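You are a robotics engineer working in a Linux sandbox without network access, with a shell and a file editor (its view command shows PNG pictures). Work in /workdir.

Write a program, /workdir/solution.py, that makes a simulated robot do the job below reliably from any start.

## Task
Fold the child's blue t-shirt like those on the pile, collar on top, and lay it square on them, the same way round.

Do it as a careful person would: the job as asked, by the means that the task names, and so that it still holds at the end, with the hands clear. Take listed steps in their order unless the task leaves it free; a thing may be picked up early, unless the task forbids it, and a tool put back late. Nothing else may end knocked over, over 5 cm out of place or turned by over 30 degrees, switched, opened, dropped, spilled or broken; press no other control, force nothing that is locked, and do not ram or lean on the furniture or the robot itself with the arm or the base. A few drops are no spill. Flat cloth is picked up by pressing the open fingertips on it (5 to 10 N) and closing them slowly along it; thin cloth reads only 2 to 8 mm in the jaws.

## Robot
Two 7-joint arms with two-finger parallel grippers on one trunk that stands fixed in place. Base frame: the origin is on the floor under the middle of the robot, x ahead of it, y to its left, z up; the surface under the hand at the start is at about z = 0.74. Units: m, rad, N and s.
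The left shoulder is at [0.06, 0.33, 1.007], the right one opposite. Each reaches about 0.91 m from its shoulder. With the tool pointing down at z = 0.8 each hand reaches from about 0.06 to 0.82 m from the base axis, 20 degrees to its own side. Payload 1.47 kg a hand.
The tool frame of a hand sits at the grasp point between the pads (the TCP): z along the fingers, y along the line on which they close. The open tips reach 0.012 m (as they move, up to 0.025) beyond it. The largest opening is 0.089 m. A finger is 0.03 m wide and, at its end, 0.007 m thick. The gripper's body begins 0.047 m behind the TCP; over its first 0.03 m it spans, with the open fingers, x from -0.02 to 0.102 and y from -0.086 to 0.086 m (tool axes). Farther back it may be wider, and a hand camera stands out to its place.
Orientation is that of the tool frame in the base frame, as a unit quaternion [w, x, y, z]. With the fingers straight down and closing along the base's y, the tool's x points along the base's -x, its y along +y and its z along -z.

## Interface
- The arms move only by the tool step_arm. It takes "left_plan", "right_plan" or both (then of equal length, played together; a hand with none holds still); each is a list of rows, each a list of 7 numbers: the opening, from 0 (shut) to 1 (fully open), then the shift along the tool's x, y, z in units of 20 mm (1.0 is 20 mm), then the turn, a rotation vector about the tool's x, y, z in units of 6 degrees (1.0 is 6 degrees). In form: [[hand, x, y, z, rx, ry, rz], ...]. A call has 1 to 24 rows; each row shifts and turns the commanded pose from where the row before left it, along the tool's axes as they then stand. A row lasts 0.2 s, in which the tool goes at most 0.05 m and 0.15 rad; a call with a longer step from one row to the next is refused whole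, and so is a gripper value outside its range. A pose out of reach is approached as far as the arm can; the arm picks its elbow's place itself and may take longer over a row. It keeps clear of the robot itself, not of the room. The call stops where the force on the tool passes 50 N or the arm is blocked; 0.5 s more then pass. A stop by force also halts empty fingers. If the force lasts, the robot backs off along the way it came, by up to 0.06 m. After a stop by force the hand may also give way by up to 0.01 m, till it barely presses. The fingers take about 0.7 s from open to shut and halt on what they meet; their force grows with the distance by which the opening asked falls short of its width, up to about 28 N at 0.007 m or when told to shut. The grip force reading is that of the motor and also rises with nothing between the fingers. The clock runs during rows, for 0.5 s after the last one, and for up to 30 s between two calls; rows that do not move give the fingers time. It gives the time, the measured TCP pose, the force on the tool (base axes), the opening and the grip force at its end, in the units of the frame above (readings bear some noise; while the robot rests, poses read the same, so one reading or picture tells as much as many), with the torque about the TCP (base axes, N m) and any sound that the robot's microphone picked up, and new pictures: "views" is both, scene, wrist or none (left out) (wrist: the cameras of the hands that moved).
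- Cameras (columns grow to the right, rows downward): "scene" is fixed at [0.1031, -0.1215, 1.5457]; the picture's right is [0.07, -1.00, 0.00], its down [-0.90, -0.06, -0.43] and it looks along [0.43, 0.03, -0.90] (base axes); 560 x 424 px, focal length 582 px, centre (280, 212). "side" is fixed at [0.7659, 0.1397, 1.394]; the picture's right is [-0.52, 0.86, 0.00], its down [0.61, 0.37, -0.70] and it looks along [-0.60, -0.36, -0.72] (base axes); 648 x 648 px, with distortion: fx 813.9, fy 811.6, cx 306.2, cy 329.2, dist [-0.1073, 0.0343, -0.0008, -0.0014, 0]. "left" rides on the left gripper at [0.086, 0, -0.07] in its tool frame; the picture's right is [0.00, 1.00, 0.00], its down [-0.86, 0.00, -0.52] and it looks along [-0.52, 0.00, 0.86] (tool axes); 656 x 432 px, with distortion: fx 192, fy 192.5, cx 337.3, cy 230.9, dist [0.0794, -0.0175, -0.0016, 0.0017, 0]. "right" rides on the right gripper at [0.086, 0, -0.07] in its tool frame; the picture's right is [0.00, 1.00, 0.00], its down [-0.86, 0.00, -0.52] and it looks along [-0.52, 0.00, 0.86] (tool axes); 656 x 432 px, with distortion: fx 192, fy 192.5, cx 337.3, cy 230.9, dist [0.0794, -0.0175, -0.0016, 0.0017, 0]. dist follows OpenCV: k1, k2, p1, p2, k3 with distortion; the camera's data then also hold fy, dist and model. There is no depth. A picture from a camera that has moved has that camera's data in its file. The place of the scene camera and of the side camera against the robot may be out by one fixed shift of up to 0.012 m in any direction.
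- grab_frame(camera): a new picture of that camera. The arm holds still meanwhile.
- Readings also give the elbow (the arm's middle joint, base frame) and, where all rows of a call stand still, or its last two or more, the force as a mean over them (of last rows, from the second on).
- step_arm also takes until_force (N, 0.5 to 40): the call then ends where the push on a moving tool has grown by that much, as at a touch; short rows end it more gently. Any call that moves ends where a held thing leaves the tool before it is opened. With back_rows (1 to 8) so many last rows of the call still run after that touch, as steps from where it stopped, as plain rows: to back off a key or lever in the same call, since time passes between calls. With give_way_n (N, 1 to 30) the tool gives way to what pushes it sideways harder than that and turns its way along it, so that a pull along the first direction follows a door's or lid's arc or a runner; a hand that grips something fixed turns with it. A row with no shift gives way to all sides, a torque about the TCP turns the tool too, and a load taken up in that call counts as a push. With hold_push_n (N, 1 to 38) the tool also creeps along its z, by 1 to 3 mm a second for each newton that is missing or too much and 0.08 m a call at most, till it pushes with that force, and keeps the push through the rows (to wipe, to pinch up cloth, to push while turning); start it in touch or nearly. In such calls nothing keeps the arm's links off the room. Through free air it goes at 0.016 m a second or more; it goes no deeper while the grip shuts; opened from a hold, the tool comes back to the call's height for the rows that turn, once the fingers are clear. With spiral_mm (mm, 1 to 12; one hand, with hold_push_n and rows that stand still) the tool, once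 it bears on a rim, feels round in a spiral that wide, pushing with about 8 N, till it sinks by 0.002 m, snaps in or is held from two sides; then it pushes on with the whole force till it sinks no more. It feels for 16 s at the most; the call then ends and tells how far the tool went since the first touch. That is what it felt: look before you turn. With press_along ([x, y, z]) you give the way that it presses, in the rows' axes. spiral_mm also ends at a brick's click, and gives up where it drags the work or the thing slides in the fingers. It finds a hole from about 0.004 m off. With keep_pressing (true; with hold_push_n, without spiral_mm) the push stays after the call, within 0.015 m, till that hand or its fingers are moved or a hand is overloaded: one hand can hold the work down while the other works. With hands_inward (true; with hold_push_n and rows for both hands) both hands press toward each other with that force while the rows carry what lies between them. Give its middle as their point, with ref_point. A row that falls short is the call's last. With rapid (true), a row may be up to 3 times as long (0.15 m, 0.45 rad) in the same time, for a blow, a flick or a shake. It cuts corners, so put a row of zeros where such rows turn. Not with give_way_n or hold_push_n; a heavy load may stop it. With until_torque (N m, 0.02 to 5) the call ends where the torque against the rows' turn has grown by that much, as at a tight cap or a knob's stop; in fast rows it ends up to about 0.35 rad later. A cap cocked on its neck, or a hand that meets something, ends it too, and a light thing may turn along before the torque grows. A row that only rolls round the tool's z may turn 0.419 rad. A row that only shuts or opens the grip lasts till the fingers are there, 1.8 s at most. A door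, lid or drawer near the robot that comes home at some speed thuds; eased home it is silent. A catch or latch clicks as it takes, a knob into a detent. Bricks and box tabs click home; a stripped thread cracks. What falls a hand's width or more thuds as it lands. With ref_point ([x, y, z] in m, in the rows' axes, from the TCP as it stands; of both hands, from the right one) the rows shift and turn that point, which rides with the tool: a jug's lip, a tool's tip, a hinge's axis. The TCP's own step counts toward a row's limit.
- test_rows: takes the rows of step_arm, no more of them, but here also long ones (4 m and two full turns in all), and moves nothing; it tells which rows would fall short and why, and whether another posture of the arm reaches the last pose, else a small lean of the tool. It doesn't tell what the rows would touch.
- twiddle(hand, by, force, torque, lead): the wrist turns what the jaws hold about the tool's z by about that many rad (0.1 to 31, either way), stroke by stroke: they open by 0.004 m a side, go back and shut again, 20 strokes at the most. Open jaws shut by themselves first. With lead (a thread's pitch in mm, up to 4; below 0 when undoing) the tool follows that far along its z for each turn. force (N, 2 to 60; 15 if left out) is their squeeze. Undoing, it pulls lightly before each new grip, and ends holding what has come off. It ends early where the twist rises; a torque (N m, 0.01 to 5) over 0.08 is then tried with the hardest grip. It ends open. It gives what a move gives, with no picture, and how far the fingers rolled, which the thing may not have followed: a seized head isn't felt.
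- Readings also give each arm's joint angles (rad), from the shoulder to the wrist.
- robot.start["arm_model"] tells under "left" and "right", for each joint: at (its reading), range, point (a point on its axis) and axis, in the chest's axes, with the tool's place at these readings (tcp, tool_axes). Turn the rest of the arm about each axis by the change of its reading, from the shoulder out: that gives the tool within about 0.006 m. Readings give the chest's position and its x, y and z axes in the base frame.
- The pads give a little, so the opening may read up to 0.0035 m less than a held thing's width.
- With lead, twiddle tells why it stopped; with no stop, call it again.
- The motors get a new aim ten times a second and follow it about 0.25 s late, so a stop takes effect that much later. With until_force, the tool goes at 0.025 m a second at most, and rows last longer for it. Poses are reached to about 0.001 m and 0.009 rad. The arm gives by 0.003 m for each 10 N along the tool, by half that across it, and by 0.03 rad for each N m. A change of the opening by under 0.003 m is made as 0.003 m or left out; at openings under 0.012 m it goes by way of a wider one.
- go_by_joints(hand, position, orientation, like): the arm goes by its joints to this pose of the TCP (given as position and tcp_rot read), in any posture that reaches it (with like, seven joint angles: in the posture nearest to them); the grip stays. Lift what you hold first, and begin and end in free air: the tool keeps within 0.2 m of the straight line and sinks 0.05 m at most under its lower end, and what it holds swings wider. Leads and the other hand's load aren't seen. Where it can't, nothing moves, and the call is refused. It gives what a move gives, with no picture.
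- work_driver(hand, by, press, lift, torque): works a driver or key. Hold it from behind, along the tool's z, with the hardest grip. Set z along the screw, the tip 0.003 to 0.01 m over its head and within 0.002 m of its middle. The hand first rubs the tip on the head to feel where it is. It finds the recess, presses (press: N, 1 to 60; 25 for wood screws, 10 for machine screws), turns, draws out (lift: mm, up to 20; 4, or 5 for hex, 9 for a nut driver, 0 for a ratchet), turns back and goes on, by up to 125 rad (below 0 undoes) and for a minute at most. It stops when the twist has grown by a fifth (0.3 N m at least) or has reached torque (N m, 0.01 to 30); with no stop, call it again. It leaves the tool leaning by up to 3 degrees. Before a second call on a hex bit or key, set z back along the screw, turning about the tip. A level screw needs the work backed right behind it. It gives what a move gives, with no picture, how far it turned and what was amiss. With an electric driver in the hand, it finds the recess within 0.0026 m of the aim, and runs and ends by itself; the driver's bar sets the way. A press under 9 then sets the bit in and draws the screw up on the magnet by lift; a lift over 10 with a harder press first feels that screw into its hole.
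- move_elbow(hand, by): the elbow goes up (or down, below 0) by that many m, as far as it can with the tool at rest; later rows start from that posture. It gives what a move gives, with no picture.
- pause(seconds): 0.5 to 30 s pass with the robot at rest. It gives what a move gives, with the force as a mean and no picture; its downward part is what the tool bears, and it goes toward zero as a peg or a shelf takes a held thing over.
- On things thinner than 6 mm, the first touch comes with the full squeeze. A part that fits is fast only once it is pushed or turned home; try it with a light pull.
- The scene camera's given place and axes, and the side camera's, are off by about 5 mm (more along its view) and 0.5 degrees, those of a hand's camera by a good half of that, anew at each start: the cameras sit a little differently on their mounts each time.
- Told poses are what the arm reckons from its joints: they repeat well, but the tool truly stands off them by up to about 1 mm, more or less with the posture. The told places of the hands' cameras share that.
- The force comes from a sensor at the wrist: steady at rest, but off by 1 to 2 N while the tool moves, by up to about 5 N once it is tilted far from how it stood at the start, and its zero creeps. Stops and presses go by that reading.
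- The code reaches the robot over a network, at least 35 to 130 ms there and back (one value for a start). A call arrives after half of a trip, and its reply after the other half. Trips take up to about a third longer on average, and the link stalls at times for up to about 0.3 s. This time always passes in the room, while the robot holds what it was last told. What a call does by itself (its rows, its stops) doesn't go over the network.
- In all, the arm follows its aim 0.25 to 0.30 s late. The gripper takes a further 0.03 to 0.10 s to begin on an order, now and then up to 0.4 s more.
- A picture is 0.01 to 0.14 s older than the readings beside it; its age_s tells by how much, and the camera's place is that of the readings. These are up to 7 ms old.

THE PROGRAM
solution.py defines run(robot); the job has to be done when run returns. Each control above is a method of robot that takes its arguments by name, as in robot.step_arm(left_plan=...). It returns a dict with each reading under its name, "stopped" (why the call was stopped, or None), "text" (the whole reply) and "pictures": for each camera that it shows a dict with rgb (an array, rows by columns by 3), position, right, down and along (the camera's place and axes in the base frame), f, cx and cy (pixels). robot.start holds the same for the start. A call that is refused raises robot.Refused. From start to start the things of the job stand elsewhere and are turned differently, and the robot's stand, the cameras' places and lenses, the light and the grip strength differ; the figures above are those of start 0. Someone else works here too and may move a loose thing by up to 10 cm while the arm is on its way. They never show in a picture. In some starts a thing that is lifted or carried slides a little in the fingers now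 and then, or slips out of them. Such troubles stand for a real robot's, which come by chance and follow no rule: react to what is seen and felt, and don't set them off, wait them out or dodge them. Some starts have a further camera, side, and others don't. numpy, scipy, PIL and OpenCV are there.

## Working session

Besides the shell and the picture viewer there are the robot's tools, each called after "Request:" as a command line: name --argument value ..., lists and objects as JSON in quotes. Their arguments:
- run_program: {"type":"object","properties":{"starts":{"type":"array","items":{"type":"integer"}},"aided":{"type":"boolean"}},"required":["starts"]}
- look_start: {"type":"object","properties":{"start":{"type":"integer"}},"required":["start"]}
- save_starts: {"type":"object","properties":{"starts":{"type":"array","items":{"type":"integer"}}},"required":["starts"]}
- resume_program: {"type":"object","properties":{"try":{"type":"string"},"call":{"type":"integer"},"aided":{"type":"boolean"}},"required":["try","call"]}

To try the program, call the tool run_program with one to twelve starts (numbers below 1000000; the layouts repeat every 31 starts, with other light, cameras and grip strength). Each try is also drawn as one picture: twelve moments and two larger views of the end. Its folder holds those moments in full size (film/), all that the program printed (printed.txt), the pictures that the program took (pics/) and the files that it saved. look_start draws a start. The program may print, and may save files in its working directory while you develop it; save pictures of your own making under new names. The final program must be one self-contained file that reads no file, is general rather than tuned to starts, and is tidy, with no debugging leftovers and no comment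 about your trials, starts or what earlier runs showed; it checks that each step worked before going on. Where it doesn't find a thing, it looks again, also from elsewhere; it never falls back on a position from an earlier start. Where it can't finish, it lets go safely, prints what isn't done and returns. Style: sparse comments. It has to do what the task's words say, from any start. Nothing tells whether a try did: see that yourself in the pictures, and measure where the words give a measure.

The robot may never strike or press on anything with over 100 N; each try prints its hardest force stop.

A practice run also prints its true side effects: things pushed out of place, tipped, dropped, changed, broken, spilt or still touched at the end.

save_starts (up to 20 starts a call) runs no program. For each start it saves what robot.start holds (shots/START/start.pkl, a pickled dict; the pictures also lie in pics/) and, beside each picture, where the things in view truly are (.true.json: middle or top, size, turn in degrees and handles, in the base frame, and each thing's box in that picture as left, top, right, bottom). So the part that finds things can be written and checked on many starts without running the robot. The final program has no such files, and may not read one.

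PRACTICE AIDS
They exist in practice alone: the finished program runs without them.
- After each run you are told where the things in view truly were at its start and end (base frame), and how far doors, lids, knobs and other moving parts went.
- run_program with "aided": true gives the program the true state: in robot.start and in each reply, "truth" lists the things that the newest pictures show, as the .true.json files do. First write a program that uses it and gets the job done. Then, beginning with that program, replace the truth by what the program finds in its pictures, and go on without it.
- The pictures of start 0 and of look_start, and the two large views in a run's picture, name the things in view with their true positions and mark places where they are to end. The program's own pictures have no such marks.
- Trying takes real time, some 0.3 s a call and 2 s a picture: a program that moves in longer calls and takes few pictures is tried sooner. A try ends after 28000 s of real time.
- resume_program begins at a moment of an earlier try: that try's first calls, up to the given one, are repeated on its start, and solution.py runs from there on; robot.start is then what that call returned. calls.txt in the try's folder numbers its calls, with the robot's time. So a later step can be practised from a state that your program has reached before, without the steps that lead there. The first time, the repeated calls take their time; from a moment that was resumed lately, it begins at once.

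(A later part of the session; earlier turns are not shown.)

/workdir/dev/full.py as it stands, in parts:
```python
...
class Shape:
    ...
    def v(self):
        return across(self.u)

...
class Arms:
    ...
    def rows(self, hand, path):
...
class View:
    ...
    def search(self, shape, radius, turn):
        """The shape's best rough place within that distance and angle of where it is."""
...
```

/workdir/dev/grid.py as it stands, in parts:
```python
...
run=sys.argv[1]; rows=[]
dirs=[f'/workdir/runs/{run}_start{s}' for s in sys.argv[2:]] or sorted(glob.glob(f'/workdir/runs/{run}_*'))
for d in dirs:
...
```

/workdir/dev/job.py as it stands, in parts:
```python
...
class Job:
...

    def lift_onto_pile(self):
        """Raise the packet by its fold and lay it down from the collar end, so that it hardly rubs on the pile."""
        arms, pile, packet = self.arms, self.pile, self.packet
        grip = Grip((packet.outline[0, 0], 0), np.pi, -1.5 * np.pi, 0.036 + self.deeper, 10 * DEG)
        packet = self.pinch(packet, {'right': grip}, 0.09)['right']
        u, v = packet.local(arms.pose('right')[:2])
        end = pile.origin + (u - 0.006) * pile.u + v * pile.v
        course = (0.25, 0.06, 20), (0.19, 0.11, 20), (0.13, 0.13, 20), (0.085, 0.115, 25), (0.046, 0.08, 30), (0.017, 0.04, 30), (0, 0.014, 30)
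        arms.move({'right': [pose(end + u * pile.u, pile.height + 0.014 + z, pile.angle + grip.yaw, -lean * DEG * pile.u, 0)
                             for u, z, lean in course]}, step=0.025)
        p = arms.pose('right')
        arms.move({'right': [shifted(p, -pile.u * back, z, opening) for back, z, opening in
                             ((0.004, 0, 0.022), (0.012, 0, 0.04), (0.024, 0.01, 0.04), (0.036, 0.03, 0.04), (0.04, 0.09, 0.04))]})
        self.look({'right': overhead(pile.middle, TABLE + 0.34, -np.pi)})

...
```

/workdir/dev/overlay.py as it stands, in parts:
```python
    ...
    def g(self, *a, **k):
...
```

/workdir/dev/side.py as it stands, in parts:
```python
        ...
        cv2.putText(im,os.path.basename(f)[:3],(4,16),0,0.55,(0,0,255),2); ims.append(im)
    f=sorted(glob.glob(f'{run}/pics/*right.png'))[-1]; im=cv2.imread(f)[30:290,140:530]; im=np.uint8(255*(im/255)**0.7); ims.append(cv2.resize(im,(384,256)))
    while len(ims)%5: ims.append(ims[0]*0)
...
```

Request:
run_program --starts '[31,32,33,34,35,36,37,38,39,40,41,42]' --aided true

```text
start 31: the program ran to its end; ended at 170 s after 102 calls; force stops 0; side effects: none; picture: runs/026_start31/film.png
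truly, at the start (base frame, m): small blue t-shirt middle [0.481, -0.068, 0.742], its own corners (two of the hem, then the upper outer ends) [[0.235, -0.212, 0.742], [0.266, 0.119, 0.742], [0.619, 0.172, 0.743], [0.572, -0.33, 0.743]], the middle of its top edge [0.683, -0.087, 0.742], 100% lying open; folded blue t-shirt middle [0.36, -0.483, 0.771], turned -100.0 degrees; folded blue t-shirt middle [0.37, -0.486, 0.75], turned -103.0 degrees
truly, at the end (base frame, m): small blue t-shirt middle [0.356, -0.48, 0.794], its own corners (two of the hem, then the upper outer ends) [[0.438, -0.455, 0.791], [0.428, -0.536, 0.789], [0.41, -0.45, 0.794], [0.391, -0.531, 0.797]], the middle of its top edge [0.474, -0.489, 0.79], 29% lying open; folded blue t-shirt middle [0.36, -0.483, 0.771], turned -100.0 degrees; folded blue t-shirt middle [0.37, -0.486, 0.75], turned -103.0 degrees

start 32: the program ran to its end; ended at 158 s after 96 calls; force stops 0; side effects: none; picture: runs/026_start32/film.png
truly, at the start (base frame, m): small blue t-shirt middle [0.465, 0.03, 0.742], its own corners (two of the hem, then the upper outer ends) [[0.239, -0.143, 0.742], [0.228, 0.189, 0.742], [0.572, 0.286, 0.743], [0.587, -0.218, 0.743]], the middle of its top edge [0.668, 0.037, 0.742], 100% lying open; folded blue t-shirt middle [0.468, -0.451, 0.771], turned -57.0 degrees; folded blue t-shirt middle [0.473, -0.445, 0.75], turned -59.0 degrees
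truly, at the end (base frame, m): small blue t-shirt middle [0.467, -0.452, 0.795], its own corners (two of the hem, then the upper outer ends) [[0.51, -0.364, 0.792], [0.56, -0.439, 0.79], [0.503, -0.435, 0.787], [0.482, -0.438, 0.796]], the middle of its top edge [0.568, -0.398, 0.792], 29% lying open; folded blue t-shirt middle [0.468, -0.451, 0.771], turned -57.0 degrees; folded blue t-shirt middle [0.473, -0.445, 0.75], turned -59.0 degrees; wash basket middle [0.62, 0.56, 0.782], turned -90.0 degrees

start 33: the program ran to its end; ended at 168 s after 102 calls; force stops 0; side effects: none; picture: runs/026_start33/film.png
truly, at the start (base frame, m): small blue t-shirt middle [0.477, 0.035, 0.742], its own corners (two of the hem, then the upper outer ends) [[0.265, -0.155, 0.742], [0.229, 0.176, 0.742], [0.564, 0.298, 0.743], [0.618, -0.204, 0.743]], the middle of its top edge [0.679, 0.056, 0.742], 100% lying open; folded blue t-shirt middle [0.496, -0.427, 0.771], turned -56.0 degrees; folded blue t-shirt middle [0.501, -0.421, 0.75], turned -59.0 degrees
truly, at the end (base frame, m): small blue t-shirt middle [0.505, -0.421, 0.795], its own corners (two of the hem, then the upper outer ends) [[0.551, -0.338, 0.79], [0.583, -0.393, 0.795], [0.538, -0.368, 0.787], [0.534, -0.438, 0.797]], the middle of its top edge [0.596, -0.364, 0.776], 27% lying open; folded blue t-shirt middle [0.496, -0.427, 0.771], turned -56.0 degrees; folded blue t-shirt middle [0.501, -0.421, 0.75], turned -59.0 degrees; wash basket middle [0.62, 0.56, 0.782], turned -90.0 degrees

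start 34: the program ran to its end; ended at 173 s after 104 calls; force stops 0; side effects: none; picture: runs/026_start34/film.png
truly, at the start (base frame, m): small blue t-shirt middle [0.507, 0.058, 0.742], its own corners (two of the hem, then the upper outer ends) [[0.247, -0.06, 0.742], [0.312, 0.267, 0.742], [0.669, 0.283, 0.743], [0.57, -0.212, 0.743]], the middle of its top edge [0.706, 0.018, 0.742], 100% lying open; folded blue t-shirt middle [0.394, -0.376, 0.771], turned -79.0 degrees; folded blue t-shirt middle [0.404, -0.364, 0.75], turned -81.0 degrees
truly, at the end (base frame, m): small blue t-shirt middle [0.389, -0.375, 0.795], its own corners (two of the hem, then the upper outer ends) [[0.458, -0.308, 0.792], [0.473, -0.39, 0.791], [0.439, -0.359, 0.786], [0.432, -0.351, 0.787]], the middle of its top edge [0.501, -0.36, 0.783], 29% lying open; folded blue t-shirt middle [0.394, -0.376, 0.771], turned -79.0 degrees; folded blue t-shirt middle [0.404, -0.364, 0.75], turned -81.0 degrees; wash basket middle [0.62, 0.56, 0.782], turned -90.0 degrees

start 35: the program ran to its end; ended at 158 s after 93 calls; force stops 0; side effects: none; picture: runs/026_start35/film.png
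truly, at the start (base frame, m): small blue t-shirt middle [0.466, -0.029, 0.742], its own corners (two of the hem, then the upper outer ends) [[0.232, -0.191, 0.742], [0.237, 0.141, 0.742], [0.585, 0.221, 0.743], [0.577, -0.283, 0.743]], the middle of its top edge [0.669, -0.032, 0.742], 100% lying open; folded blue t-shirt middle [0.432, -0.464, 0.771], turned -86.0 degrees; folded blue t-shirt middle [0.445, -0.458, 0.75], turned -89.0 degrees
truly, at the end (base frame, m): small blue t-shirt middle [0.432, -0.465, 0.793], its own corners (two of the hem, then the upper outer ends) [[0.516, -0.415, 0.79], [0.516, -0.498, 0.791], [0.466, -0.42, 0.797], [0.477, -0.51, 0.795]], the middle of its top edge [0.55, -0.458, 0.782], 29% lying open; folded blue t-shirt middle [0.432, -0.464, 0.771], turned -86.0 degrees; folded blue t-shirt middle [0.444, -0.458, 0.75], turned -89.0 degrees; wash basket middle [0.62, 0.51, 0.782], turned -90.0 degrees

start 36: the program ran to its end; ended at 155 s after 94 calls; force stops 0; side effects: none; picture: runs/026_start36/film.png
truly, at the start (base frame, m): small blue t-shirt middle [0.452, 0.011, 0.742], its own corners (two of the hem, then the upper outer ends) [[0.226, -0.162, 0.742], [0.215, 0.17, 0.742], [0.559, 0.267, 0.743], [0.575, -0.237, 0.743]], the middle of its top edge [0.655, 0.018, 0.742], 100% lying open; folded blue t-shirt middle [0.434, -0.423, 0.771], turned -72.0 degrees; folded blue t-shirt middle [0.443, -0.413, 0.75], turned -74.0 degrees
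truly, at the end (base frame, m): small blue t-shirt middle [0.44, -0.423, 0.794], its own corners (two of the hem, then the upper outer ends) [[0.503, -0.352, 0.79], [0.527, -0.435, 0.791], [0.465, -0.377, 0.786], [0.496, -0.446, 0.799]], the middle of its top edge [0.549, -0.391, 0.778], 28% lying open; folded blue t-shirt middle [0.434, -0.423, 0.771], turned -72.0 degrees; folded blue t-shirt middle [0.443, -0.413, 0.75], turned -74.0 degrees; wash basket middle [0.62, 0.56, 0.782], turned -90.0 degrees

start 37: the program ran to its end; ended at 173 s after 102 calls; force stops 0; side effects: none; picture: runs/026_start37/film.png
truly, at the start (base frame, m): small blue t-shirt middle [0.501, 0.053, 0.742], its own corners (two of the hem, then the upper outer ends) [[0.255, -0.091, 0.742], [0.286, 0.24, 0.742], [0.639, 0.293, 0.743], [0.591, -0.21, 0.743]], the middle of its top edge [0.703, 0.033, 0.742], 100% lying open; folded blue t-shirt middle [0.417, -0.432, 0.771], turned -79.0 degrees; folded blue t-shirt middle [0.428, -0.42, 0.75], turned -82.0 degrees
truly, at the end (base frame, m): small blue t-shirt middle [0.417, -0.433, 0.794], its own corners (two of the hem, then the upper outer ends) [[0.492, -0.362, 0.79], [0.512, -0.457, 0.791], [0.441, -0.405, 0.795], [0.442, -0.463, 0.799]], the middle of its top edge [0.531, -0.415, 0.783], 29% lying open; folded blue t-shirt middle [0.417, -0.432, 0.771], turned -79.0 degrees; folded blue t-shirt middle [0.428, -0.42, 0.75], turned -82.0 degrees; wash basket middle [0.62, 0.56, 0.782], turned -90.0 degrees

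start 38: the program ran to its end; ended at 160 s after 94 calls; force stops 0; side effects: none; picture: runs/026_start38/film.png
truly, at the start (base frame, m): small blue t-shirt middle [0.478, 0.073, 0.742], its own corners (two of the hem, then the upper outer ends) [[0.223, -0.054, 0.742], [0.276, 0.274, 0.742], [0.632, 0.304, 0.743], [0.551, -0.194, 0.743]], the middle of its top edge [0.678, 0.041, 0.742], 100% lying open; folded blue t-shirt middle [0.376, -0.437, 0.771], turned -110.0 degrees; folded blue t-shirt middle [0.385, -0.434, 0.75], turned -113.0 degrees
truly, at the end (base frame, m): small blue t-shirt middle [0.38, -0.431, 0.793], its own corners (two of the hem, then the upper outer ends) [[0.484, -0.41, 0.791], [0.454, -0.486, 0.79], [0.427, -0.398, 0.794], [0.394, -0.49, 0.795]], the middle of its top edge [0.493, -0.456, 0.789], 28% lying open; folded blue t-shirt middle [0.376, -0.437, 0.771], turned -110.0 degrees; folded blue t-shirt middle [0.385, -0.434, 0.75], turned -113.0 degrees; wash basket middle [0.62, 0.56, 0.782], turned -90.0 degrees

start 39: the program ran to its end; ended at 174 s after 103 calls; force stops 0; side effects: none; picture: runs/026_start39/film.png
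truly, at the start (base frame, m): small blue t-shirt middle [0.49, 0.008, 0.742], its own corners (two of the hem, then the upper outer ends) [[0.265, -0.167, 0.742], [0.252, 0.165, 0.742], [0.595, 0.265, 0.743], [0.615, -0.239, 0.743]], the middle of its top edge [0.693, 0.017, 0.742], 100% lying open; folded blue t-shirt middle [0.37, -0.38, 0.771], turned -87.0 degrees; folded blue t-shirt middle [0.381, -0.375, 0.75], turned -90.0 degrees
truly, at the end (base frame, m): small blue t-shirt middle [0.377, -0.381, 0.793], its own corners (two of the hem, then the upper outer ends) [[0.462, -0.329, 0.79], [0.465, -0.415, 0.791], [0.411, -0.347, 0.786], [0.415, -0.418, 0.794]], the middle of its top edge [0.489, -0.374, 0.775], 29% lying open; folded blue t-shirt middle [0.37, -0.38, 0.771], turned -87.0 degrees; folded blue t-shirt middle [0.381, -0.375, 0.75], turned -90.0 degrees; wash basket middle [0.62, 0.56, 0.782], turned -90.0 degrees

start 40: the program ran to its end; ended at 172 s after 105 calls; force stops 0; side effects: none; picture: runs/026_start40/film.png
truly, at the start (base frame, m): small blue t-shirt middle [0.487, 0.095, 0.742], its own corners (two of the hem, then the upper outer ends) [[0.277, -0.098, 0.742], [0.237, 0.233, 0.742], [0.571, 0.359, 0.743], [0.631, -0.142, 0.743]], the middle of its top edge [0.688, 0.119, 0.742], 100% lying open; folded blue t-shirt middle [0.457, -0.383, 0.771], turned -94.0 degrees; folded blue t-shirt middle [0.467, -0.384, 0.75], turned -97.0 degrees
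truly, at the end (base frame, m): small blue t-shirt middle [0.46, -0.389, 0.794], its own corners (two of the hem, then the upper outer ends) [[0.555, -0.354, 0.791], [0.546, -0.432, 0.791], [0.518, -0.429, 0.797], [0.487, -0.436, 0.807]], the middle of its top edge [0.57, -0.4, 0.805], 27% lying open; folded blue t-shirt middle [0.457, -0.383, 0.771], turned -94.0 degrees; folded blue t-shirt middle [0.467, -0.384, 0.75], turned -97.0 degrees

start 41: the program ran to its end; ended at 157 s after 93 calls; force stops 0; side effects: none; picture: runs/026_start41/film.png
truly, at the start (base frame, m): small blue t-shirt middle [0.489, 0.054, 0.742], its own corners (two of the hem, then the upper outer ends) [[0.234, -0.074, 0.742], [0.286, 0.255, 0.742], [0.642, 0.286, 0.743], [0.563, -0.213, 0.743]], the middle of its top edge [0.689, 0.023, 0.742], 100% lying open; folded blue t-shirt middle [0.454, -0.426, 0.771], turned -115.0 degrees; folded blue t-shirt middle [0.463, -0.422, 0.75], turned -118.0 degrees
truly, at the end (base frame, m): small blue t-shirt middle [0.459, -0.432, 0.795], its own corners (two of the hem, then the upper outer ends) [[0.561, -0.428, 0.793], [0.519, -0.515, 0.791], [0.512, -0.419, 0.787], [0.467, -0.478, 0.792]], the middle of its top edge [0.56, -0.481, 0.774], 28% lying open; folded blue t-shirt middle [0.454, -0.426, 0.771], turned -115.0 degrees; folded blue t-shirt middle [0.463, -0.422, 0.75], turned -118.0 degrees; wash basket middle [0.62, 0.56, 0.782], turned -90.0 degrees

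start 42: the program ran to its end; ended at 197 s after 117 calls; force stops 0; side effects: none; picture: runs/026_start42/film.png
truly, at the start (base frame, m): small blue t-shirt middle [0.481, 0.039, 0.742], its own corners (two of the hem, then the upper outer ends) [[0.278, -0.161, 0.742], [0.227, 0.168, 0.742], [0.556, 0.306, 0.743], [0.633, -0.193, 0.743]], the middle of its top edge [0.681, 0.07, 0.742], 100% lying open; folded blue t-shirt middle [0.387, -0.364, 0.771], turned -80.0 degrees; folded blue t-shirt middle [0.398, -0.353, 0.75], turned -83.0 degrees
truly, at the end (base frame, m): small blue t-shirt middle [0.376, -0.364, 0.793], its own corners (two of the hem, then the upper outer ends) [[0.451, -0.291, 0.79], [0.478, -0.39, 0.791], [0.401, -0.309, 0.794], [0.413, -0.4, 0.794]], the middle of its top edge [0.488, -0.353, 0.783], 28% lying open; folded blue t-shirt middle [0.387, -0.364, 0.771], turned -80.0 degrees; folded blue t-shirt middle [0.398, -0.353, 0.75], turned -83.0 degrees; wash basket middle [0.62, 0.56, 0.782], turned -90.0 degrees
Looking again: a pinch holds too little cloth
```

```bash
cd /workdir && cat > dev/ends.py <<'EOF'
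import sys,glob,cv2,numpy as np,re
# ends.py run [k]: last right-hand picture of each start, cropped
run=sys.argv[1]; ims=[]
dirs=[f'/workdir/runs/{run}_start{s}' for s in sys.argv[2:]] or sorted(glob.glob(f'/workdir/runs/{run}_*'),key=lambda d:int(d.split('start')[-1]))
for d in dirs:
    f=sorted(glob.glob(d+'/pics/*right.png'))[-1]; im=cv2.imread(f)[20:230,232:442]
    im=np.uint8(255*(im/255)**0.7); im=cv2.resize(im,(400,400),interpolation=cv2.INTER_CUBIC)
    cv2.putText(im,d.split('start')[-1],(3,22),0,0.8,(0,0,255),2); ims.append(im)
while len(ims)%4: ims.append(ims[0]*0)
cv2.imwrite('/workdir/out/e.png',np.vstack([np.hstack(ims[i:i+4]) for i in range(0,len(ims),4)]))
EOF
python dev/ends.py 026; for s in 31 32 33 34 35 36 37 38 39 40 41 42; do echo -n "$s "; grep ' T own' runs/026_start$s/log.txt | tail -1 | sed 's/.*cor/cor/'; grep packet runs/026_start$s/log.txt | cut -c8-; done
```

```text
31 cor [[0.246, -0.552], [0.458, -0.581], [0.48, -0.408], [0.266, -0.373]] top 0.815 neck [0.474, -0.489, 0.79]
  packet (0.359 -0.001) 174.9 size 0.229 0.192 h 0.755
  packet (0.636 -0.518) -6.7 size 0.227 0.190 h 0.755
32 cor [[0.341, -0.424], [0.437, -0.588], [0.609, -0.468], [0.521, -0.333]] top 0.819 neck [0.568, -0.398, 0.792]
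  packet (0.372 0.025) 180.0 size 0.224 0.206 h 0.755
  packet (0.689 -0.292) 35.7 size 0.224 0.206 h 0.755
33 cor [[0.374, -0.406], [0.473, -0.55], [0.644, -0.438], [0.545, -0.293]] top 0.819 neck [0.596, -0.364, 0.776]
  packet (0.376 -0.004) 185.1 size 0.219 0.187 h 0.755
  packet (0.728 -0.277) 39.9 size 0.215 0.187 h 0.755
34 cor [[0.27, -0.315], [0.31, -0.484], [0.515, -0.447], [0.475, -0.267]] top 0.818 neck [0.501, -0.36, 0.783]
  packet (0.371 -0.010) 181.9 size 0.226 0.203 h 0.755
  packet (0.662 -0.307) 15.2 size 0.225 0.202 h 0.755
35 cor [[0.33, -0.379], [0.335, -0.556], [0.545, -0.548], [0.536, -0.365]] top 0.815 neck [0.55, -0.458, 0.782]
  packet (0.368 -0.026) 179.3 size 0.222 0.191 h 0.755
  packet (0.716 -0.438) 7.0 size 0.220 0.190 h 0.755
36 cor [[0.313, -0.377], [0.37, -0.538], [0.571, -0.476], [0.516, -0.308]] top 0.815 neck [0.549, -0.391, 0.778]
  packet (0.368 0.007) 180.0 size 0.225 0.189 h 0.755
  packet (0.689 -0.342) 23.5 size 0.221 0.183 h 0.755
37 cor [[0.296, -0.365], [0.338, -0.533], [0.538, -0.512], [0.477, -0.307]] top 0.822 neck [0.531, -0.415, 0.783]
  packet (0.372 -0.006) 183.4 size 0.227 0.195 h 0.755
  packet (0.683 -0.371) 14.6 size 0.224 0.194 h 0.755
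38 cor [[0.262, -0.485], [0.46, -0.543], [0.498, -0.362], [0.309, -0.315]] top 0.816 neck [0.493, -0.456, 0.789]
  packet (0.376 0.094) 172.2 size 0.222 0.187 h 0.755
  packet (0.635 -0.513) -15.8 size 0.220 0.185 h 0.755
39 cor [[0.268, -0.298], [0.281, -0.473], [0.49, -0.463], [0.477, -0.285]] top 0.817 neck [0.489, -0.374, 0.775]
  packet (0.373 -0.003) 178.8 size 0.226 0.191 h 0.755
  packet (0.645 -0.366) 7.2 size 0.222 0.191 h 0.755
40 cor [[0.356, -0.463], [0.547, -0.489], [0.561, -0.302], [0.368, -0.288]] top 0.82 neck [0.57, -0.4, 0.805]
  packet (0.374 -0.008) 187.5 size 0.219 0.187 h 0.755
  packet (0.727 -0.397) 0.8 size 0.212 0.185 h 0.755
41 cor [[0.331, -0.467], [0.499, -0.56], [0.59, -0.404], [0.409, -0.309]] top 0.82 neck [0.56, -0.481, 0.774]
  packet (0.375 0.072) 172.6 size 0.222 0.196 h 0.755
  packet (0.709 -0.535) -22.3 size 0.223 0.195 h 0.755
42 cor [[0.257, -0.301], [0.3, -0.472], [0.498, -0.43], [0.437, -0.239]] top 0.82 neck [0.488, -0.353, 0.783]
  packet (0.368 -0.005) 185.9 size 0.225 0.199 h 0.755
  packet (0.644 -0.312) 12.9 size 0.223 0.195 h 0.755
```

View /workdir/out/e.png

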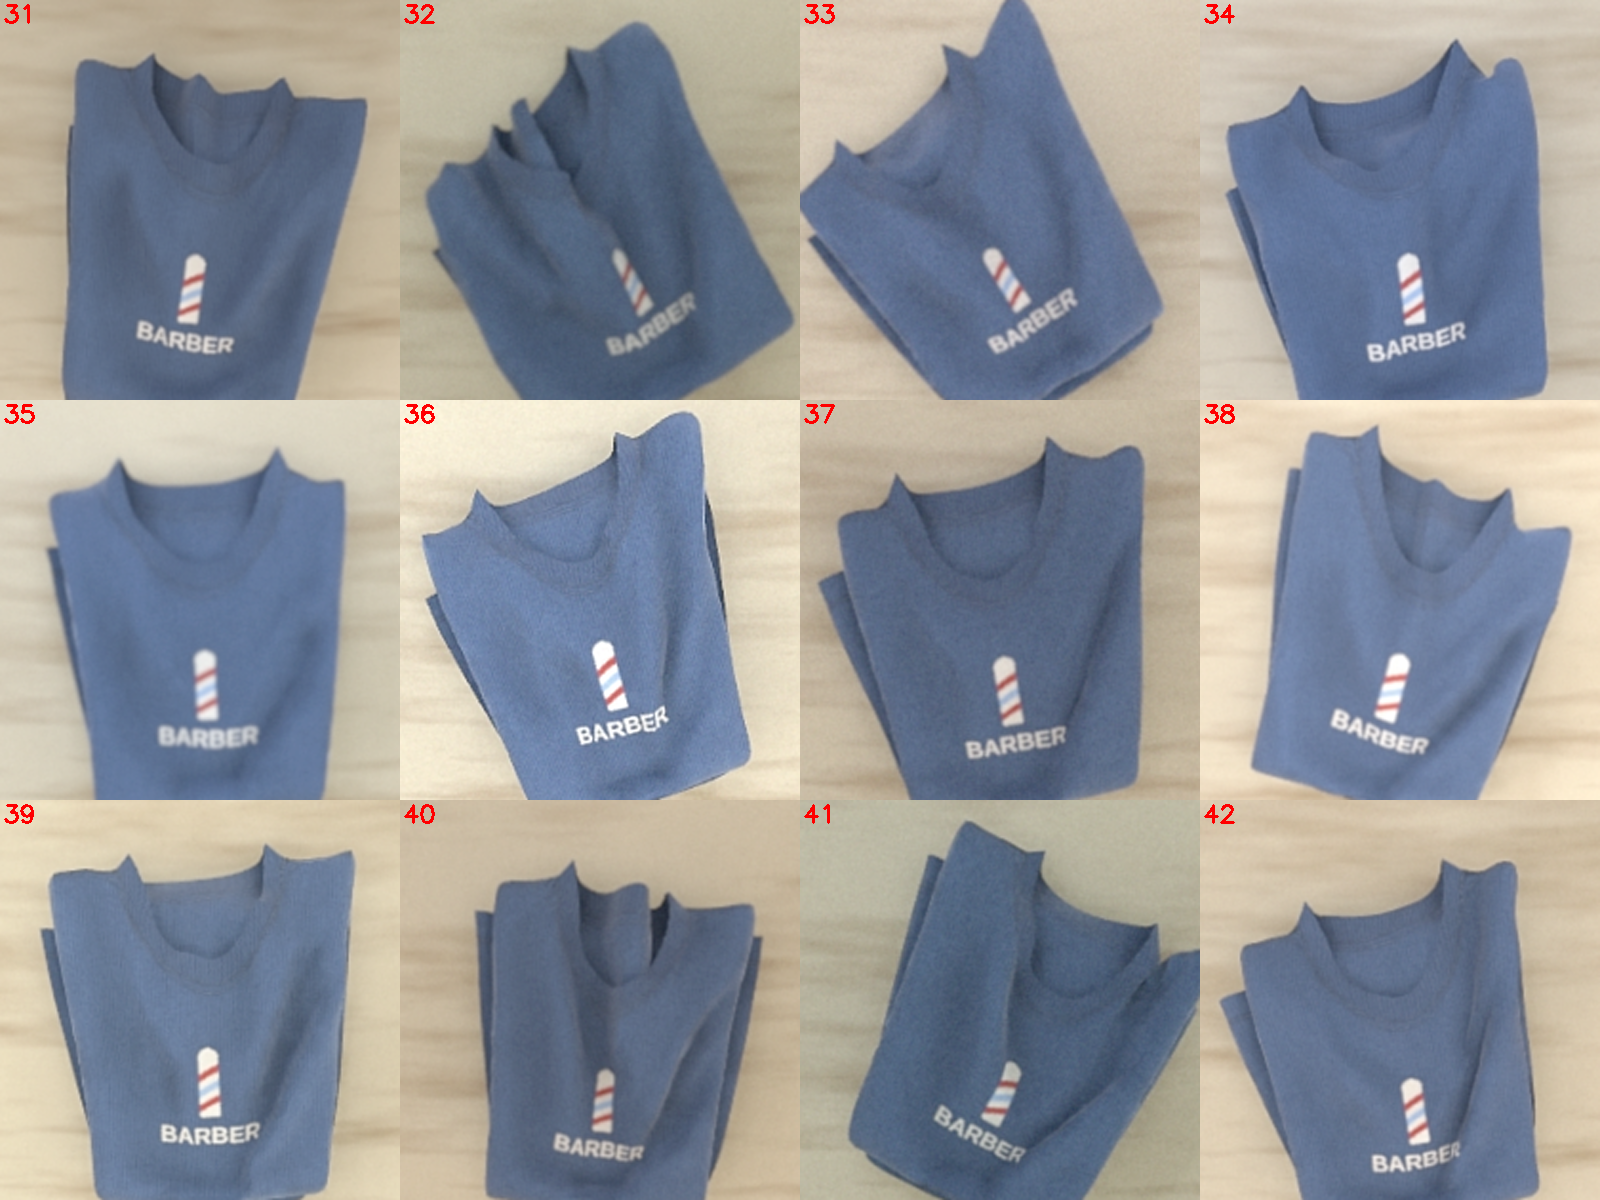

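```bash
cd /workdir && cat > dev/grid.py <<'EOF'
import sys,glob,cv2,re,numpy as np
# grid.py run [starts]: per start one row: half, strip, packet, staged, end
run=sys.argv[1]; rows=[]
dirs=[f'/workdir/runs/{run}_start{s}' for s in sys.argv[2:]] or sorted(glob.glob(f'/workdir/runs/{run}_*'),key=lambda d:int(d.split('start')[-1]))
for d in dirs:
    L=open(d+'/log.txt').read().split('\n'); last={}; step=''; k=0
    for i,l in enumerate(L):
        m=re.search(r'> (fold_side \w+|fold_across|set_behind|lift_onto)',l)
        if m: step=m.group(1)
        m=re.search(r' fit (\d+) ',l)
        if m: k=int(m.group(1))
        if step and (re.search(r'\d   (shirt|packet) \(',l) or '!! find' in l or '!! look' in l): last[step]=k
    if step=='lift_onto': last[step]=k
    ims=[cv2.imread(f'{d}/fit{k:03d}.png') for k in last.values()][:5]
    ims+=[np.zeros((300,300,3),np.uint8)]*(5-len(ims)); r=np.hstack(ims); cv2.putText(r,d.split('start')[-1],(3,290),0,0.8,(0,0,255),2); rows.append(r)
im=np.vstack(rows)
if len(rows)>5: im=cv2.resize(im,None,fx=0.7,fy=0.7,interpolation=cv2.INTER_AREA)
cv2.imwrite('/workdir/out/g.png',im)
EOF
python dev/grid.py 026 32 34 37 40 42; for s in 32 34 42; do echo == $s; grep -A14 fold_across runs/026_start$s/log.txt | grep -v elbows| cut -c1-210; grep -B2 fold_across runs/026_start$s/log.txt | head -2| cut -c1-210; done
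```

```text
== 32
  70.6 > fold_across
  79.2    fit 16 pics [20] (0.236 0.016) 2.1 size 0.442 0.183 h 0.742 mis [0.114, 0.013, 0.0] 
  79.2    fit 17 pics [21] (0.234 0.025) 2.1 size 0.442 0.183 h 0.742 mis [0.039, 0.0, 0.0] 
  82.4       call 51 l tip [0.649, 0.099, 0.743] F [0.6, 0.2, 5.2] w 0.0465 j3 0.4 r tip [0.653, -0.028, 0.742] F [-0.2, -0.8, 4.5] w 0.0459 j3 0.4 
  82.4    fit 18 pics [22] (0.236 0.016) 2.1 size 0.442 0.183 h 0.742 mis [0.083, 0.006, 0.0] 
  82.4    fit 19 pics [23] (0.234 0.025) 2.1 size 0.442 0.183 h 0.742 mis [0.056, 0.0, 0.0] 
  85.5       call 54 l tip [0.629, 0.098, 0.744] F [1.9, -0.3, 5.4] w 0.0059 j3 0.4 r tip [0.633, -0.028, 0.744] F [1.0, -0.3, 5.8] w 0.0036 j3 0.4 
  87.1       call 55 l tip [0.695, 0.103, 0.755] F [0.2, -1.5, 0.3] w 0.0053 j3 0.4 r tip [0.699, -0.028, 0.753] F [-0.3, 0.9, -0.2] w 0.0036 j3 0.3 
  89.7       call 56 l tip [0.494, 0.096, 0.957] F [0.3, -1.3, -0.2] w 0.0036 j3 0.5 r tip [0.5, -0.036, 0.957] F [0.1, 0.9, -0.6] w 0.0036 j3 0.5 
  89.7    fit 20 pics [24, 25] (0.300 0.031) 2.1 size 0.442 0.183 h 0.742 mis [0.13, 0.077, 0.039] 
  93.2       call 59 l tip [0.3, 0.099, 0.755] F [0.7, -0.3, 3.9] w 0.0036 j3 0.9 r tip [0.3, -0.033, 0.757] F [0.7, 0.5, 2.9] w 0.0036 j3 0.6 
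 106.1    fit 21 pics [26] (0.468 -0.449) 34.1 size 0.218 0.179 h 0.771 mis [0.069, 0.007, 0.0] 
 106.1   pile (0.468 -0.449) 34.1 size 0.218 0.179 h 0.771
 106.1      T own [[0.304, -0.037], [0.299, 0.071], [0.349, 0.035], [0.368, 0.02]] cor [[0.271, 0.119], [0.277, -0.057], [0.479, -0.075], [0.478, 0.127]] top 0.781 neck [0.263, 0.034, 0.742]
  70.6   shirt (0.232 0.023) 2.1 size 0.442 0.183 h 0.742
  70.6      T own [[0.234, -0.038], [0.234, 0.065], [0.577, -0.014], [0.564, 0.079]] cor [[0.228, 0.119], [0.235, -0.081], [0.659, -0.052], [0.657, 0.121]] top 0.763 neck [0.663, 0.039, 0.742]
== 34
  68.7 > fold_across
  68.7 > slide left
  75.3       call 48 l tip [0.458, 0.077, 0.729] F [-1.4, 1.1, 8.3] w 0.0892 j3 0.5 
  76.9       call 49 l tip [0.407, -0.0, 0.729] F [0.7, 0.5, 5.4] w 0.0892 j3 0.5 
  82.7    fit 16 pics [20, 21] (0.227 -0.005) 2.1 size 0.442 0.184 h 0.742 mis [0.126, 0.036, 0.003] 
  82.7   shirt (0.227 -0.005) 2.1 size 0.442 0.184 h 0.742
  82.7      T own [[0.232, -0.05], [0.237, 0.045], [0.573, -0.037], [0.565, 0.041]] cor [[0.232, 0.098], [0.229, -0.104], [0.655, -0.085], [0.647, 0.098]] top 0.765 neck [0.658, 0.007, 0.742]
  91.3    fit 17 pics [22] (0.226 -0.007) 2.1 size 0.442 0.184 h 0.742 mis [0.056, 0.0, 0.0] 
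  91.3    fit 18 pics [23] (0.230 -0.011) 2.1 size 0.442 0.184 h 0.742 mis [0.03, 0.0, 0.0] 
  95.2       call 59 l tip [0.639, 0.076, 0.742] F [0.4, -0.1, 4.7] w 0.0468 j3 0.4 r tip [0.648, -0.064, 0.741] F [0.0, -0.2, 3.0] w 0.0464 j3 0.3 
  97.2       call 60 l tip [0.639, 0.076, 0.741] F [0.2, -0.1, 5.1] w 0.0472 j3 0.4 r tip [0.649, -0.064, 0.741] F [0.4, -0.3, 6.0] w 0.0468 j3 0.3 
  97.2    fit 19 pics [24] (0.226 -0.007) 2.1 size 0.442 0.184 h 0.742 mis [0.077, 0.001, 0.0] 
  97.2    fit 20 pics [25] (0.230 -0.011) 2.1 size 0.442 0.184 h 0.742 mis [0.092, 0.008, 0.0] 
 100.3       call 63 l tip [0.619, 0.074, 0.744] F [1.8, -0.7, 5.8] w 0.0064 j3 0.4 r tip [0.628, -0.064, 0.743] F [1.4, 0.8, 5.1] w 0.0080 j3 0.3 
  68.7   shirt (0.280 0.117) -12.8 size 0.442 0.184 h 0.742
  68.7      T own [[0.272, 0.063], [0.294, 0.154], [0.608, -0.003], [0.619, 0.075]] cor [[0.257, 0.01], [0.675, -0.071], [0.714, 0.108], [0.299, 0.206]] top 0.765 neck [0.701, 0.018, 0.742]
== 42
  91.7 > fold_across
  91.7 > slide left
  99.8       call 62 l tip [0.432, 0.029, 0.729] F [-1.0, 2.1, 7.6] w 0.0893 j3 0.4 
 100.8       call 63 l tip [0.408, 0.0, 0.729] F [1.1, 2.0, 5.4] w 0.0893 j3 0.4 
 106.8    fit 22 pics [26, 27] (0.227 -0.010) 4.8 size 0.442 0.182 h 0.742 mis [0.146, 0.05, 0.021] 
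 106.8   shirt (0.227 -0.010) 4.8 size 0.442 0.182 h 0.742
 106.8      T own [[0.24, -0.048], [0.236, 0.055], [0.568, -0.039], [0.565, 0.058]] cor [[0.232, 0.103], [0.238, -0.103], [0.661, -0.058], [0.642, 0.115]] top 0.766 neck [0.656, 0.034, 0.742]
 114.9    fit 23 pics [28] (0.226 -0.006) 4.8 size 0.442 0.182 h 0.742 mis [0.101, 0.008, 0.0] 
 114.9    fit 24 pics [29] (0.231 -0.003) 4.8 size 0.442 0.182 h 0.742 mis [0.054, 0.0, 0.0] 
 118.3       call 73 l tip [0.635, 0.097, 0.743] F [0.1, 0.9, 4.1] w 0.0459 j3 0.4 r tip [0.651, -0.036, 0.742] F [-0.3, 0.2, 3.4] w 0.0465 j3 0.3 
 119.8       call 74 l tip [0.635, 0.097, 0.742] F [0.1, 1.2, 5.3] w 0.0465 j3 0.4 r tip [0.653, -0.036, 0.742] F [0.6, 0.2, 5.4] w 0.0468 j3 0.3 
 119.8    fit 25 pics [30] (0.226 -0.006) 4.8 size 0.442 0.182 h 0.742 mis [0.125, 0.021, 0.0] 
 119.8    fit 26 pics [31] (0.231 -0.003) 4.8 size 0.442 0.182 h 0.742 mis [0.096, 0.003, 0.0] 
 123.0       call 77 l tip [0.614, 0.095, 0.744] F [1.7, 0.2, 5.4] w 0.0065 j3 0.4 r tip [0.631, -0.037, 0.744] F [1.2, 0.3, 6.4] w 0.0068 j3 0.3 
  91.7   shirt (0.252 0.006) 7.6 size 0.442 0.182 h 0.742
  91.7      T own [[0.264, -0.041], [0.248, 0.064], [0.593, -0.006], [0.588, 0.09]] cor [[0.239, 0.104], [0.268, -0.094], [0.687, -0.024], [0.665, 0.149]] top 0.766 neck [0.68, 0.068, 0.742]
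```

View /workdir/out/g.png

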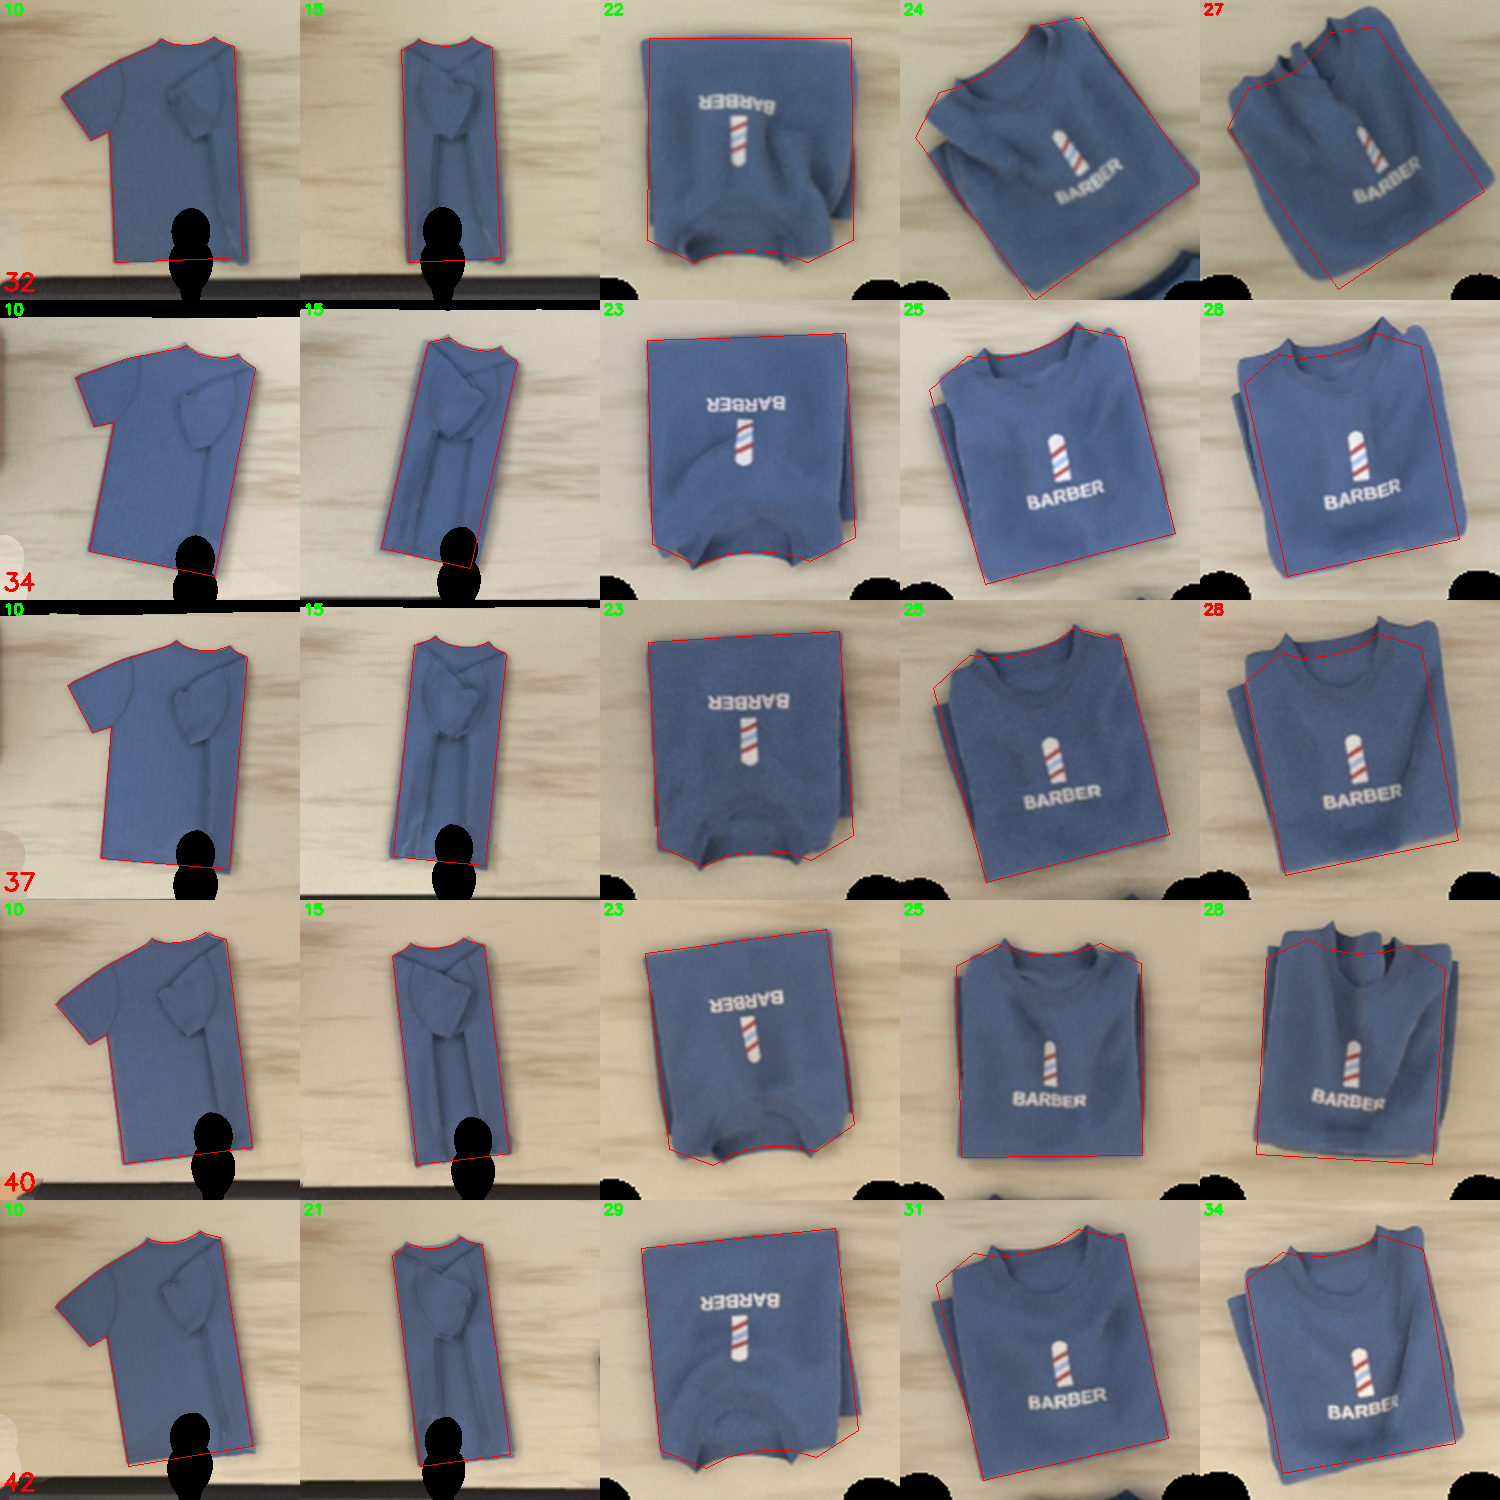

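```bash
cd /workdir && cat > dev/meas.py <<'EOF'
import sys,glob,re,numpy as np,ast
# meas.py run: truth measures of strip, packet and end state
run=sys.argv[1]
dirs=[f'/workdir/runs/{run}_start{s}' for s in sys.argv[2:]] or sorted(glob.glob(f'/workdir/runs/{run}_*'),key=lambda d:int(d.split('start')[-1]))
def T(l):
    m=re.search(r'own (\[\[.*?\]\]) cor (\[\[.*?\]\]) top (\S+) neck (\[.*?\])',l); return [np.array(ast.literal_eval(x)) for x in m.groups()]
for d in dirs:
    L=open(d+'/log.txt').read().split('\n'); out=d.split('start')[-1].ljust(5); last=None; P=None; st={}; step=''
    for l in L:
        if ' T own' in l: last=T(l)
        m=re.search(r' P \[(.*?)\] (\S+)',l)
        if m: P=np.array([float(x) for x in m.group(1).split(',')])[:2],np.radians(float(m.group(2)))
        for k in ('fold_across','set_behind','lift_onto'):
            if '> '+k in l and k not in st: st[k]=last
    if 'fold_across' in st and st['fold_across']:
        own,cor,top,neck=st['fold_across']; c=cor[np.argsort(cor[:,0])]; h,s=c[:2],c[2:]
        u=neck[:2]-h.mean(0); u/=np.linalg.norm(u); v=np.array([-u[1],u[0]]); f=lambda p:np.round(np.sort((p-neck[:2])@v)*1000).astype(int).tolist()
        out+=' strip hem %3.0f sh %s own %s top %.0f |'%(np.linalg.norm(h[0]-h[1])*1000,f(s),f(own[:2]),(top-.74)*1000)
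    if 'set_behind' in st and st['set_behind']:
        own,cor,top,neck=st['set_behind']; c=cor[np.argsort(cor[:,0])]; f=c[2:]; v=f[0]-f[1]; W=np.linalg.norm(v); v*=np.sign(v[1])/W; u=np.array([v[1],-v[0]])
        out+=' pack W %3.0f L %3.0f over %2.0f neckv %3.0f top %.0f |'%(W*1000,(f.mean(0)-neck[:2])@u*1000,(own[:2].mean(0)-neck[:2])@u*1000,(neck[:2]-f.mean(0))@v*1000,(top-.74)*1000)
    if 'lift_onto' in st and P:
        own,cor,top,neck=last; u=np.array([np.cos(P[1]),np.sin(P[1])]); R=np.array([u,[-u[1],u[0]]]); c=(cor-P[0])@R.T; c=c[np.argsort(c[:,0])]
        c=np.r_[c[:2][np.argsort(c[:2,1])],c[2:][np.argsort(c[2:,1])]]
        out+=' end '+' '.join('%4.0f,%3.0f'%tuple(p*1000) for p in c)+' neck %3.0f,%3.0f top %.0f'%(*((neck[:2]-P[0])@R.T*1000),(top-.782)*1000)
    print(out)
EOF
python dev/meas.py 026; tail -22 runs/026_start40/calls.txt; tail -18 runs/026_start40/log.txt | cut -c1-200; grep -h "holds too\|let_go" -B3 runs/026_start42/log.txt | cut -c1-200
```

```text
31    strip hem 190 sh [-91, 92] own [-40, 42] top 24 | pack W 189 L 224 over 47 neckv  -5 top 34 | end -100,-88 -112, 92  114,-79  105, 95 neck 113, 14 top 33
32    strip hem 200 sh [-91, 82] own [-57, 46] top 23 | pack W 202 L 215 over 38 neckv   9 top 41 | end -101,-98  -92, 92  109,-91  109, 70 neck 113,-10 top 37
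33    strip hem 179 sh [-90, 89] own [-36, 33] top 27 | pack W 190 L 212 over 34 neckv   2 top 38 | end  -88,-89  -89, 86  117,-92  116, 84 neck 118, -4 top 37
34    strip hem 200 sh [-92, 91] own [-45, 48] top 25 | pack W 188 L 218 over 37 neckv   5 top 36 | end -103,-90 -110, 84  105,-93  100, 92 neck 108, -5 top 36
35    strip hem 187 sh [-90, 90] own [-38, 43] top 28 | pack W 191 L 219 over 40 neckv -10 top 33 | end -103,-85  -96, 92  107,-92  111, 92 neck 118, -2 top 33
36    strip hem 188 sh [-92, 82] own [-39, 33] top 25 | pack W 190 L 222 over 44 neckv   1 top 36 | end  -96,-90 -101, 81  114,-93  114, 84 neck 119, -5 top 33
37    strip hem 198 sh [-88, 90] own [-44, 52] top 27 | pack W 190 L 223 over 39 neckv   8 top 37 | end  -97,-84 -106, 89  104,-102   83,111 neck 115, -5 top 40
38    strip hem 188 sh [-82, 92] own [-42, 38] top 24 | pack W 191 L 218 over 34 neckv  -8 top 31 | end  -91,-84 -105, 92  115,-71   89,112 neck 116, 22 top 34
39    strip hem 188 sh [-92, 89] own [-38, 36] top 23 | pack W 190 L 223 over 38 neckv  -6 top 31 | end  -94,-88  -98, 87  115,-89  112, 89 neck 119, -0 top 35
40    strip hem 189 sh [-90, 91] own [-45, 37] top 23 | pack W 189 L 221 over 34 neckv   1 top 35 | end  -95,-87  -95, 89   97,-99   98, 88 neck 114, -9 top 38
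41    strip hem 196 sh [-91, 91] own [-44, 44] top 25 | pack W 190 L 217 over 32 neckv   6 top 33 | end  -94,-89  -90, 87   97,-102  114, 77 neck 119, -5 top 38
42    strip hem 200 sh [-92, 82] own [-47, 59] top 26 | pack W 189 L 217 over 32 neckv  18 top 35 | end -104,-91 -117, 85   98,-84   71,114 neck 101, -7 top 38
84 131.2 s step_arm
85 136.6 s step_arm
86 140.7 s step_arm
87 142.0 s step_arm
88 143.0 s step_arm
89 145.4 s step_arm
90 145.5 s grab_frame
91 148.7 s step_arm
92 148.8 s grab_frame
93 153.4 s step_arm
94 153.5 s grab_frame
95 155.1 s step_arm
96 156.5 s step_arm
97 157.9 s step_arm
98 158.0 s grab_frame
99 160.7 s step_arm
100 165.3 s step_arm
101 167.3 s step_arm
102 168.1 s step_arm
103 171.5 s step_arm
104 171.6 s grab_frame
105 171.7 s grab_frame
 142.0       call 84 r tip [0.699, -0.398, 0.822] F [-0.1, -0.2, -0.2] w 0.0883 j3 -0.7 stopped in row 3 (right hand): the held thing left the tool; the commanded pose is now the measured one
 145.4    fit 24 pics [30] (0.457 -0.384) -3.3 size 0.218 0.180 h 0.762 mis [0.083, 0.009, 0.0] 
 145.4   pile (0.457 -0.384) -3.3 size 0.218 0.180 h 0.762
 145.4      T own [[0.804, -0.351], [0.803, -0.435], [0.775, -0.431], [0.74, -0.441]] cor [[0.616, -0.302], [0.618, -0.489], [0.826, -0.482], [0.804, -0.296]] top 0.775 neck [0.831, -0.396, 0.742]
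 148.7    fit 25 pics [31] (0.727 -0.397) 0.8 size 0.212 0.185 h 0.755 mis [0.073, 0.008, 0.0] 
 148.7   packet (0.727 -0.397) 0.8 size 0.212 0.185 h 0.755
 148.7      T own [[0.804, -0.351], [0.803, -0.435], [0.775, -0.431], [0.74, -0.441]] cor [[0.616, -0.302], [0.618, -0.489], [0.826, -0.482], [0.804, -0.296]] top 0.775 neck [0.831, -0.396, 0.742]
 148.7 > set_behind_pile
 148.7 > lift_onto_pile
 153.4    fit 26 pics [32] (0.724 -0.395) 0.8 size 0.212 0.185 h 0.755 mis [0.067, 0.001, 0.0] 
 156.5       call 93 r tip [0.632, -0.397, 0.743] F [-1.8, 0.7, 3.5] w 0.0463 j3 -0.9 
 157.9       call 94 r tip [0.632, -0.397, 0.743] F [-2.9, 0.7, 5.9] w 0.0468 j3 -0.9 
 157.9    fit 27 pics [33] (0.724 -0.395) 0.8 size 0.212 0.185 h 0.755 mis [0.089, 0.002, 0.0] 
 160.7       call 96 r tip [0.655, -0.397, 0.743] F [-1.9, -0.1, 5.4] w 0.0041 j3 -0.9 
 165.3       call 97 r tip [0.383, -0.379, 0.79] F [1.4, 0.0, 2.8] w 0.0041 j3 -2.1 
 171.5      T own [[0.555, -0.354], [0.546, -0.432], [0.518, -0.429], [0.487, -0.436]] cor [[0.356, -0.463], [0.547, -0.489], [0.561, -0.302], [0.368, -0.288]] top 0.82 neck [0.57, -0.4, 0.805]
 171.5    fit 28 pics [35] (0.457 -0.384) -3.3 size 0.218 0.180 h 0.762 mis [0.297, 0.164, 0.049] 
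 171.5      T own [[0.555, -0.354], [0.546, -0.432], [0.518, -0.429], [0.487, -0.436]] cor [[0.356, -0.463], [0.547, -0.489], [0.561, -0.302], [0.368, -0.288]] top 0.82 neck [0.57, -0.4, 0.805]
  57.4    fit 13 pics [16] (0.261 0.006) 8.7 size 0.442 0.348 h 0.742 mis [0.057, 0.004, 0.002] 
  57.4    fit 14 pics [17] (0.244 0.007) 8.7 size 0.442 0.348 h 0.742 mis [0.044, 0.0, 0.0] 
  60.6       call 38 l tip [0.564, 0.276, 0.741] F [-0.1, 2.0, 5.8] w 0.0019 j3 0.2 r tip [0.242, 0.146, 0.742] F [-0.3, 0.9, 6.3] w 0.0040 j3 0.7 
  60.6 !! fold_side a pinch holds too little cloth
  60.6 ['left_joint angles: [-0.15, 0.449, 0.225, 2.101, 0.016, 0.597, 0.012]', 'right_joint angles: [0.597, 0.621, 0.684, 1.953, -0.583, 0.864, 1.47]']
  60.6 > let_go
```

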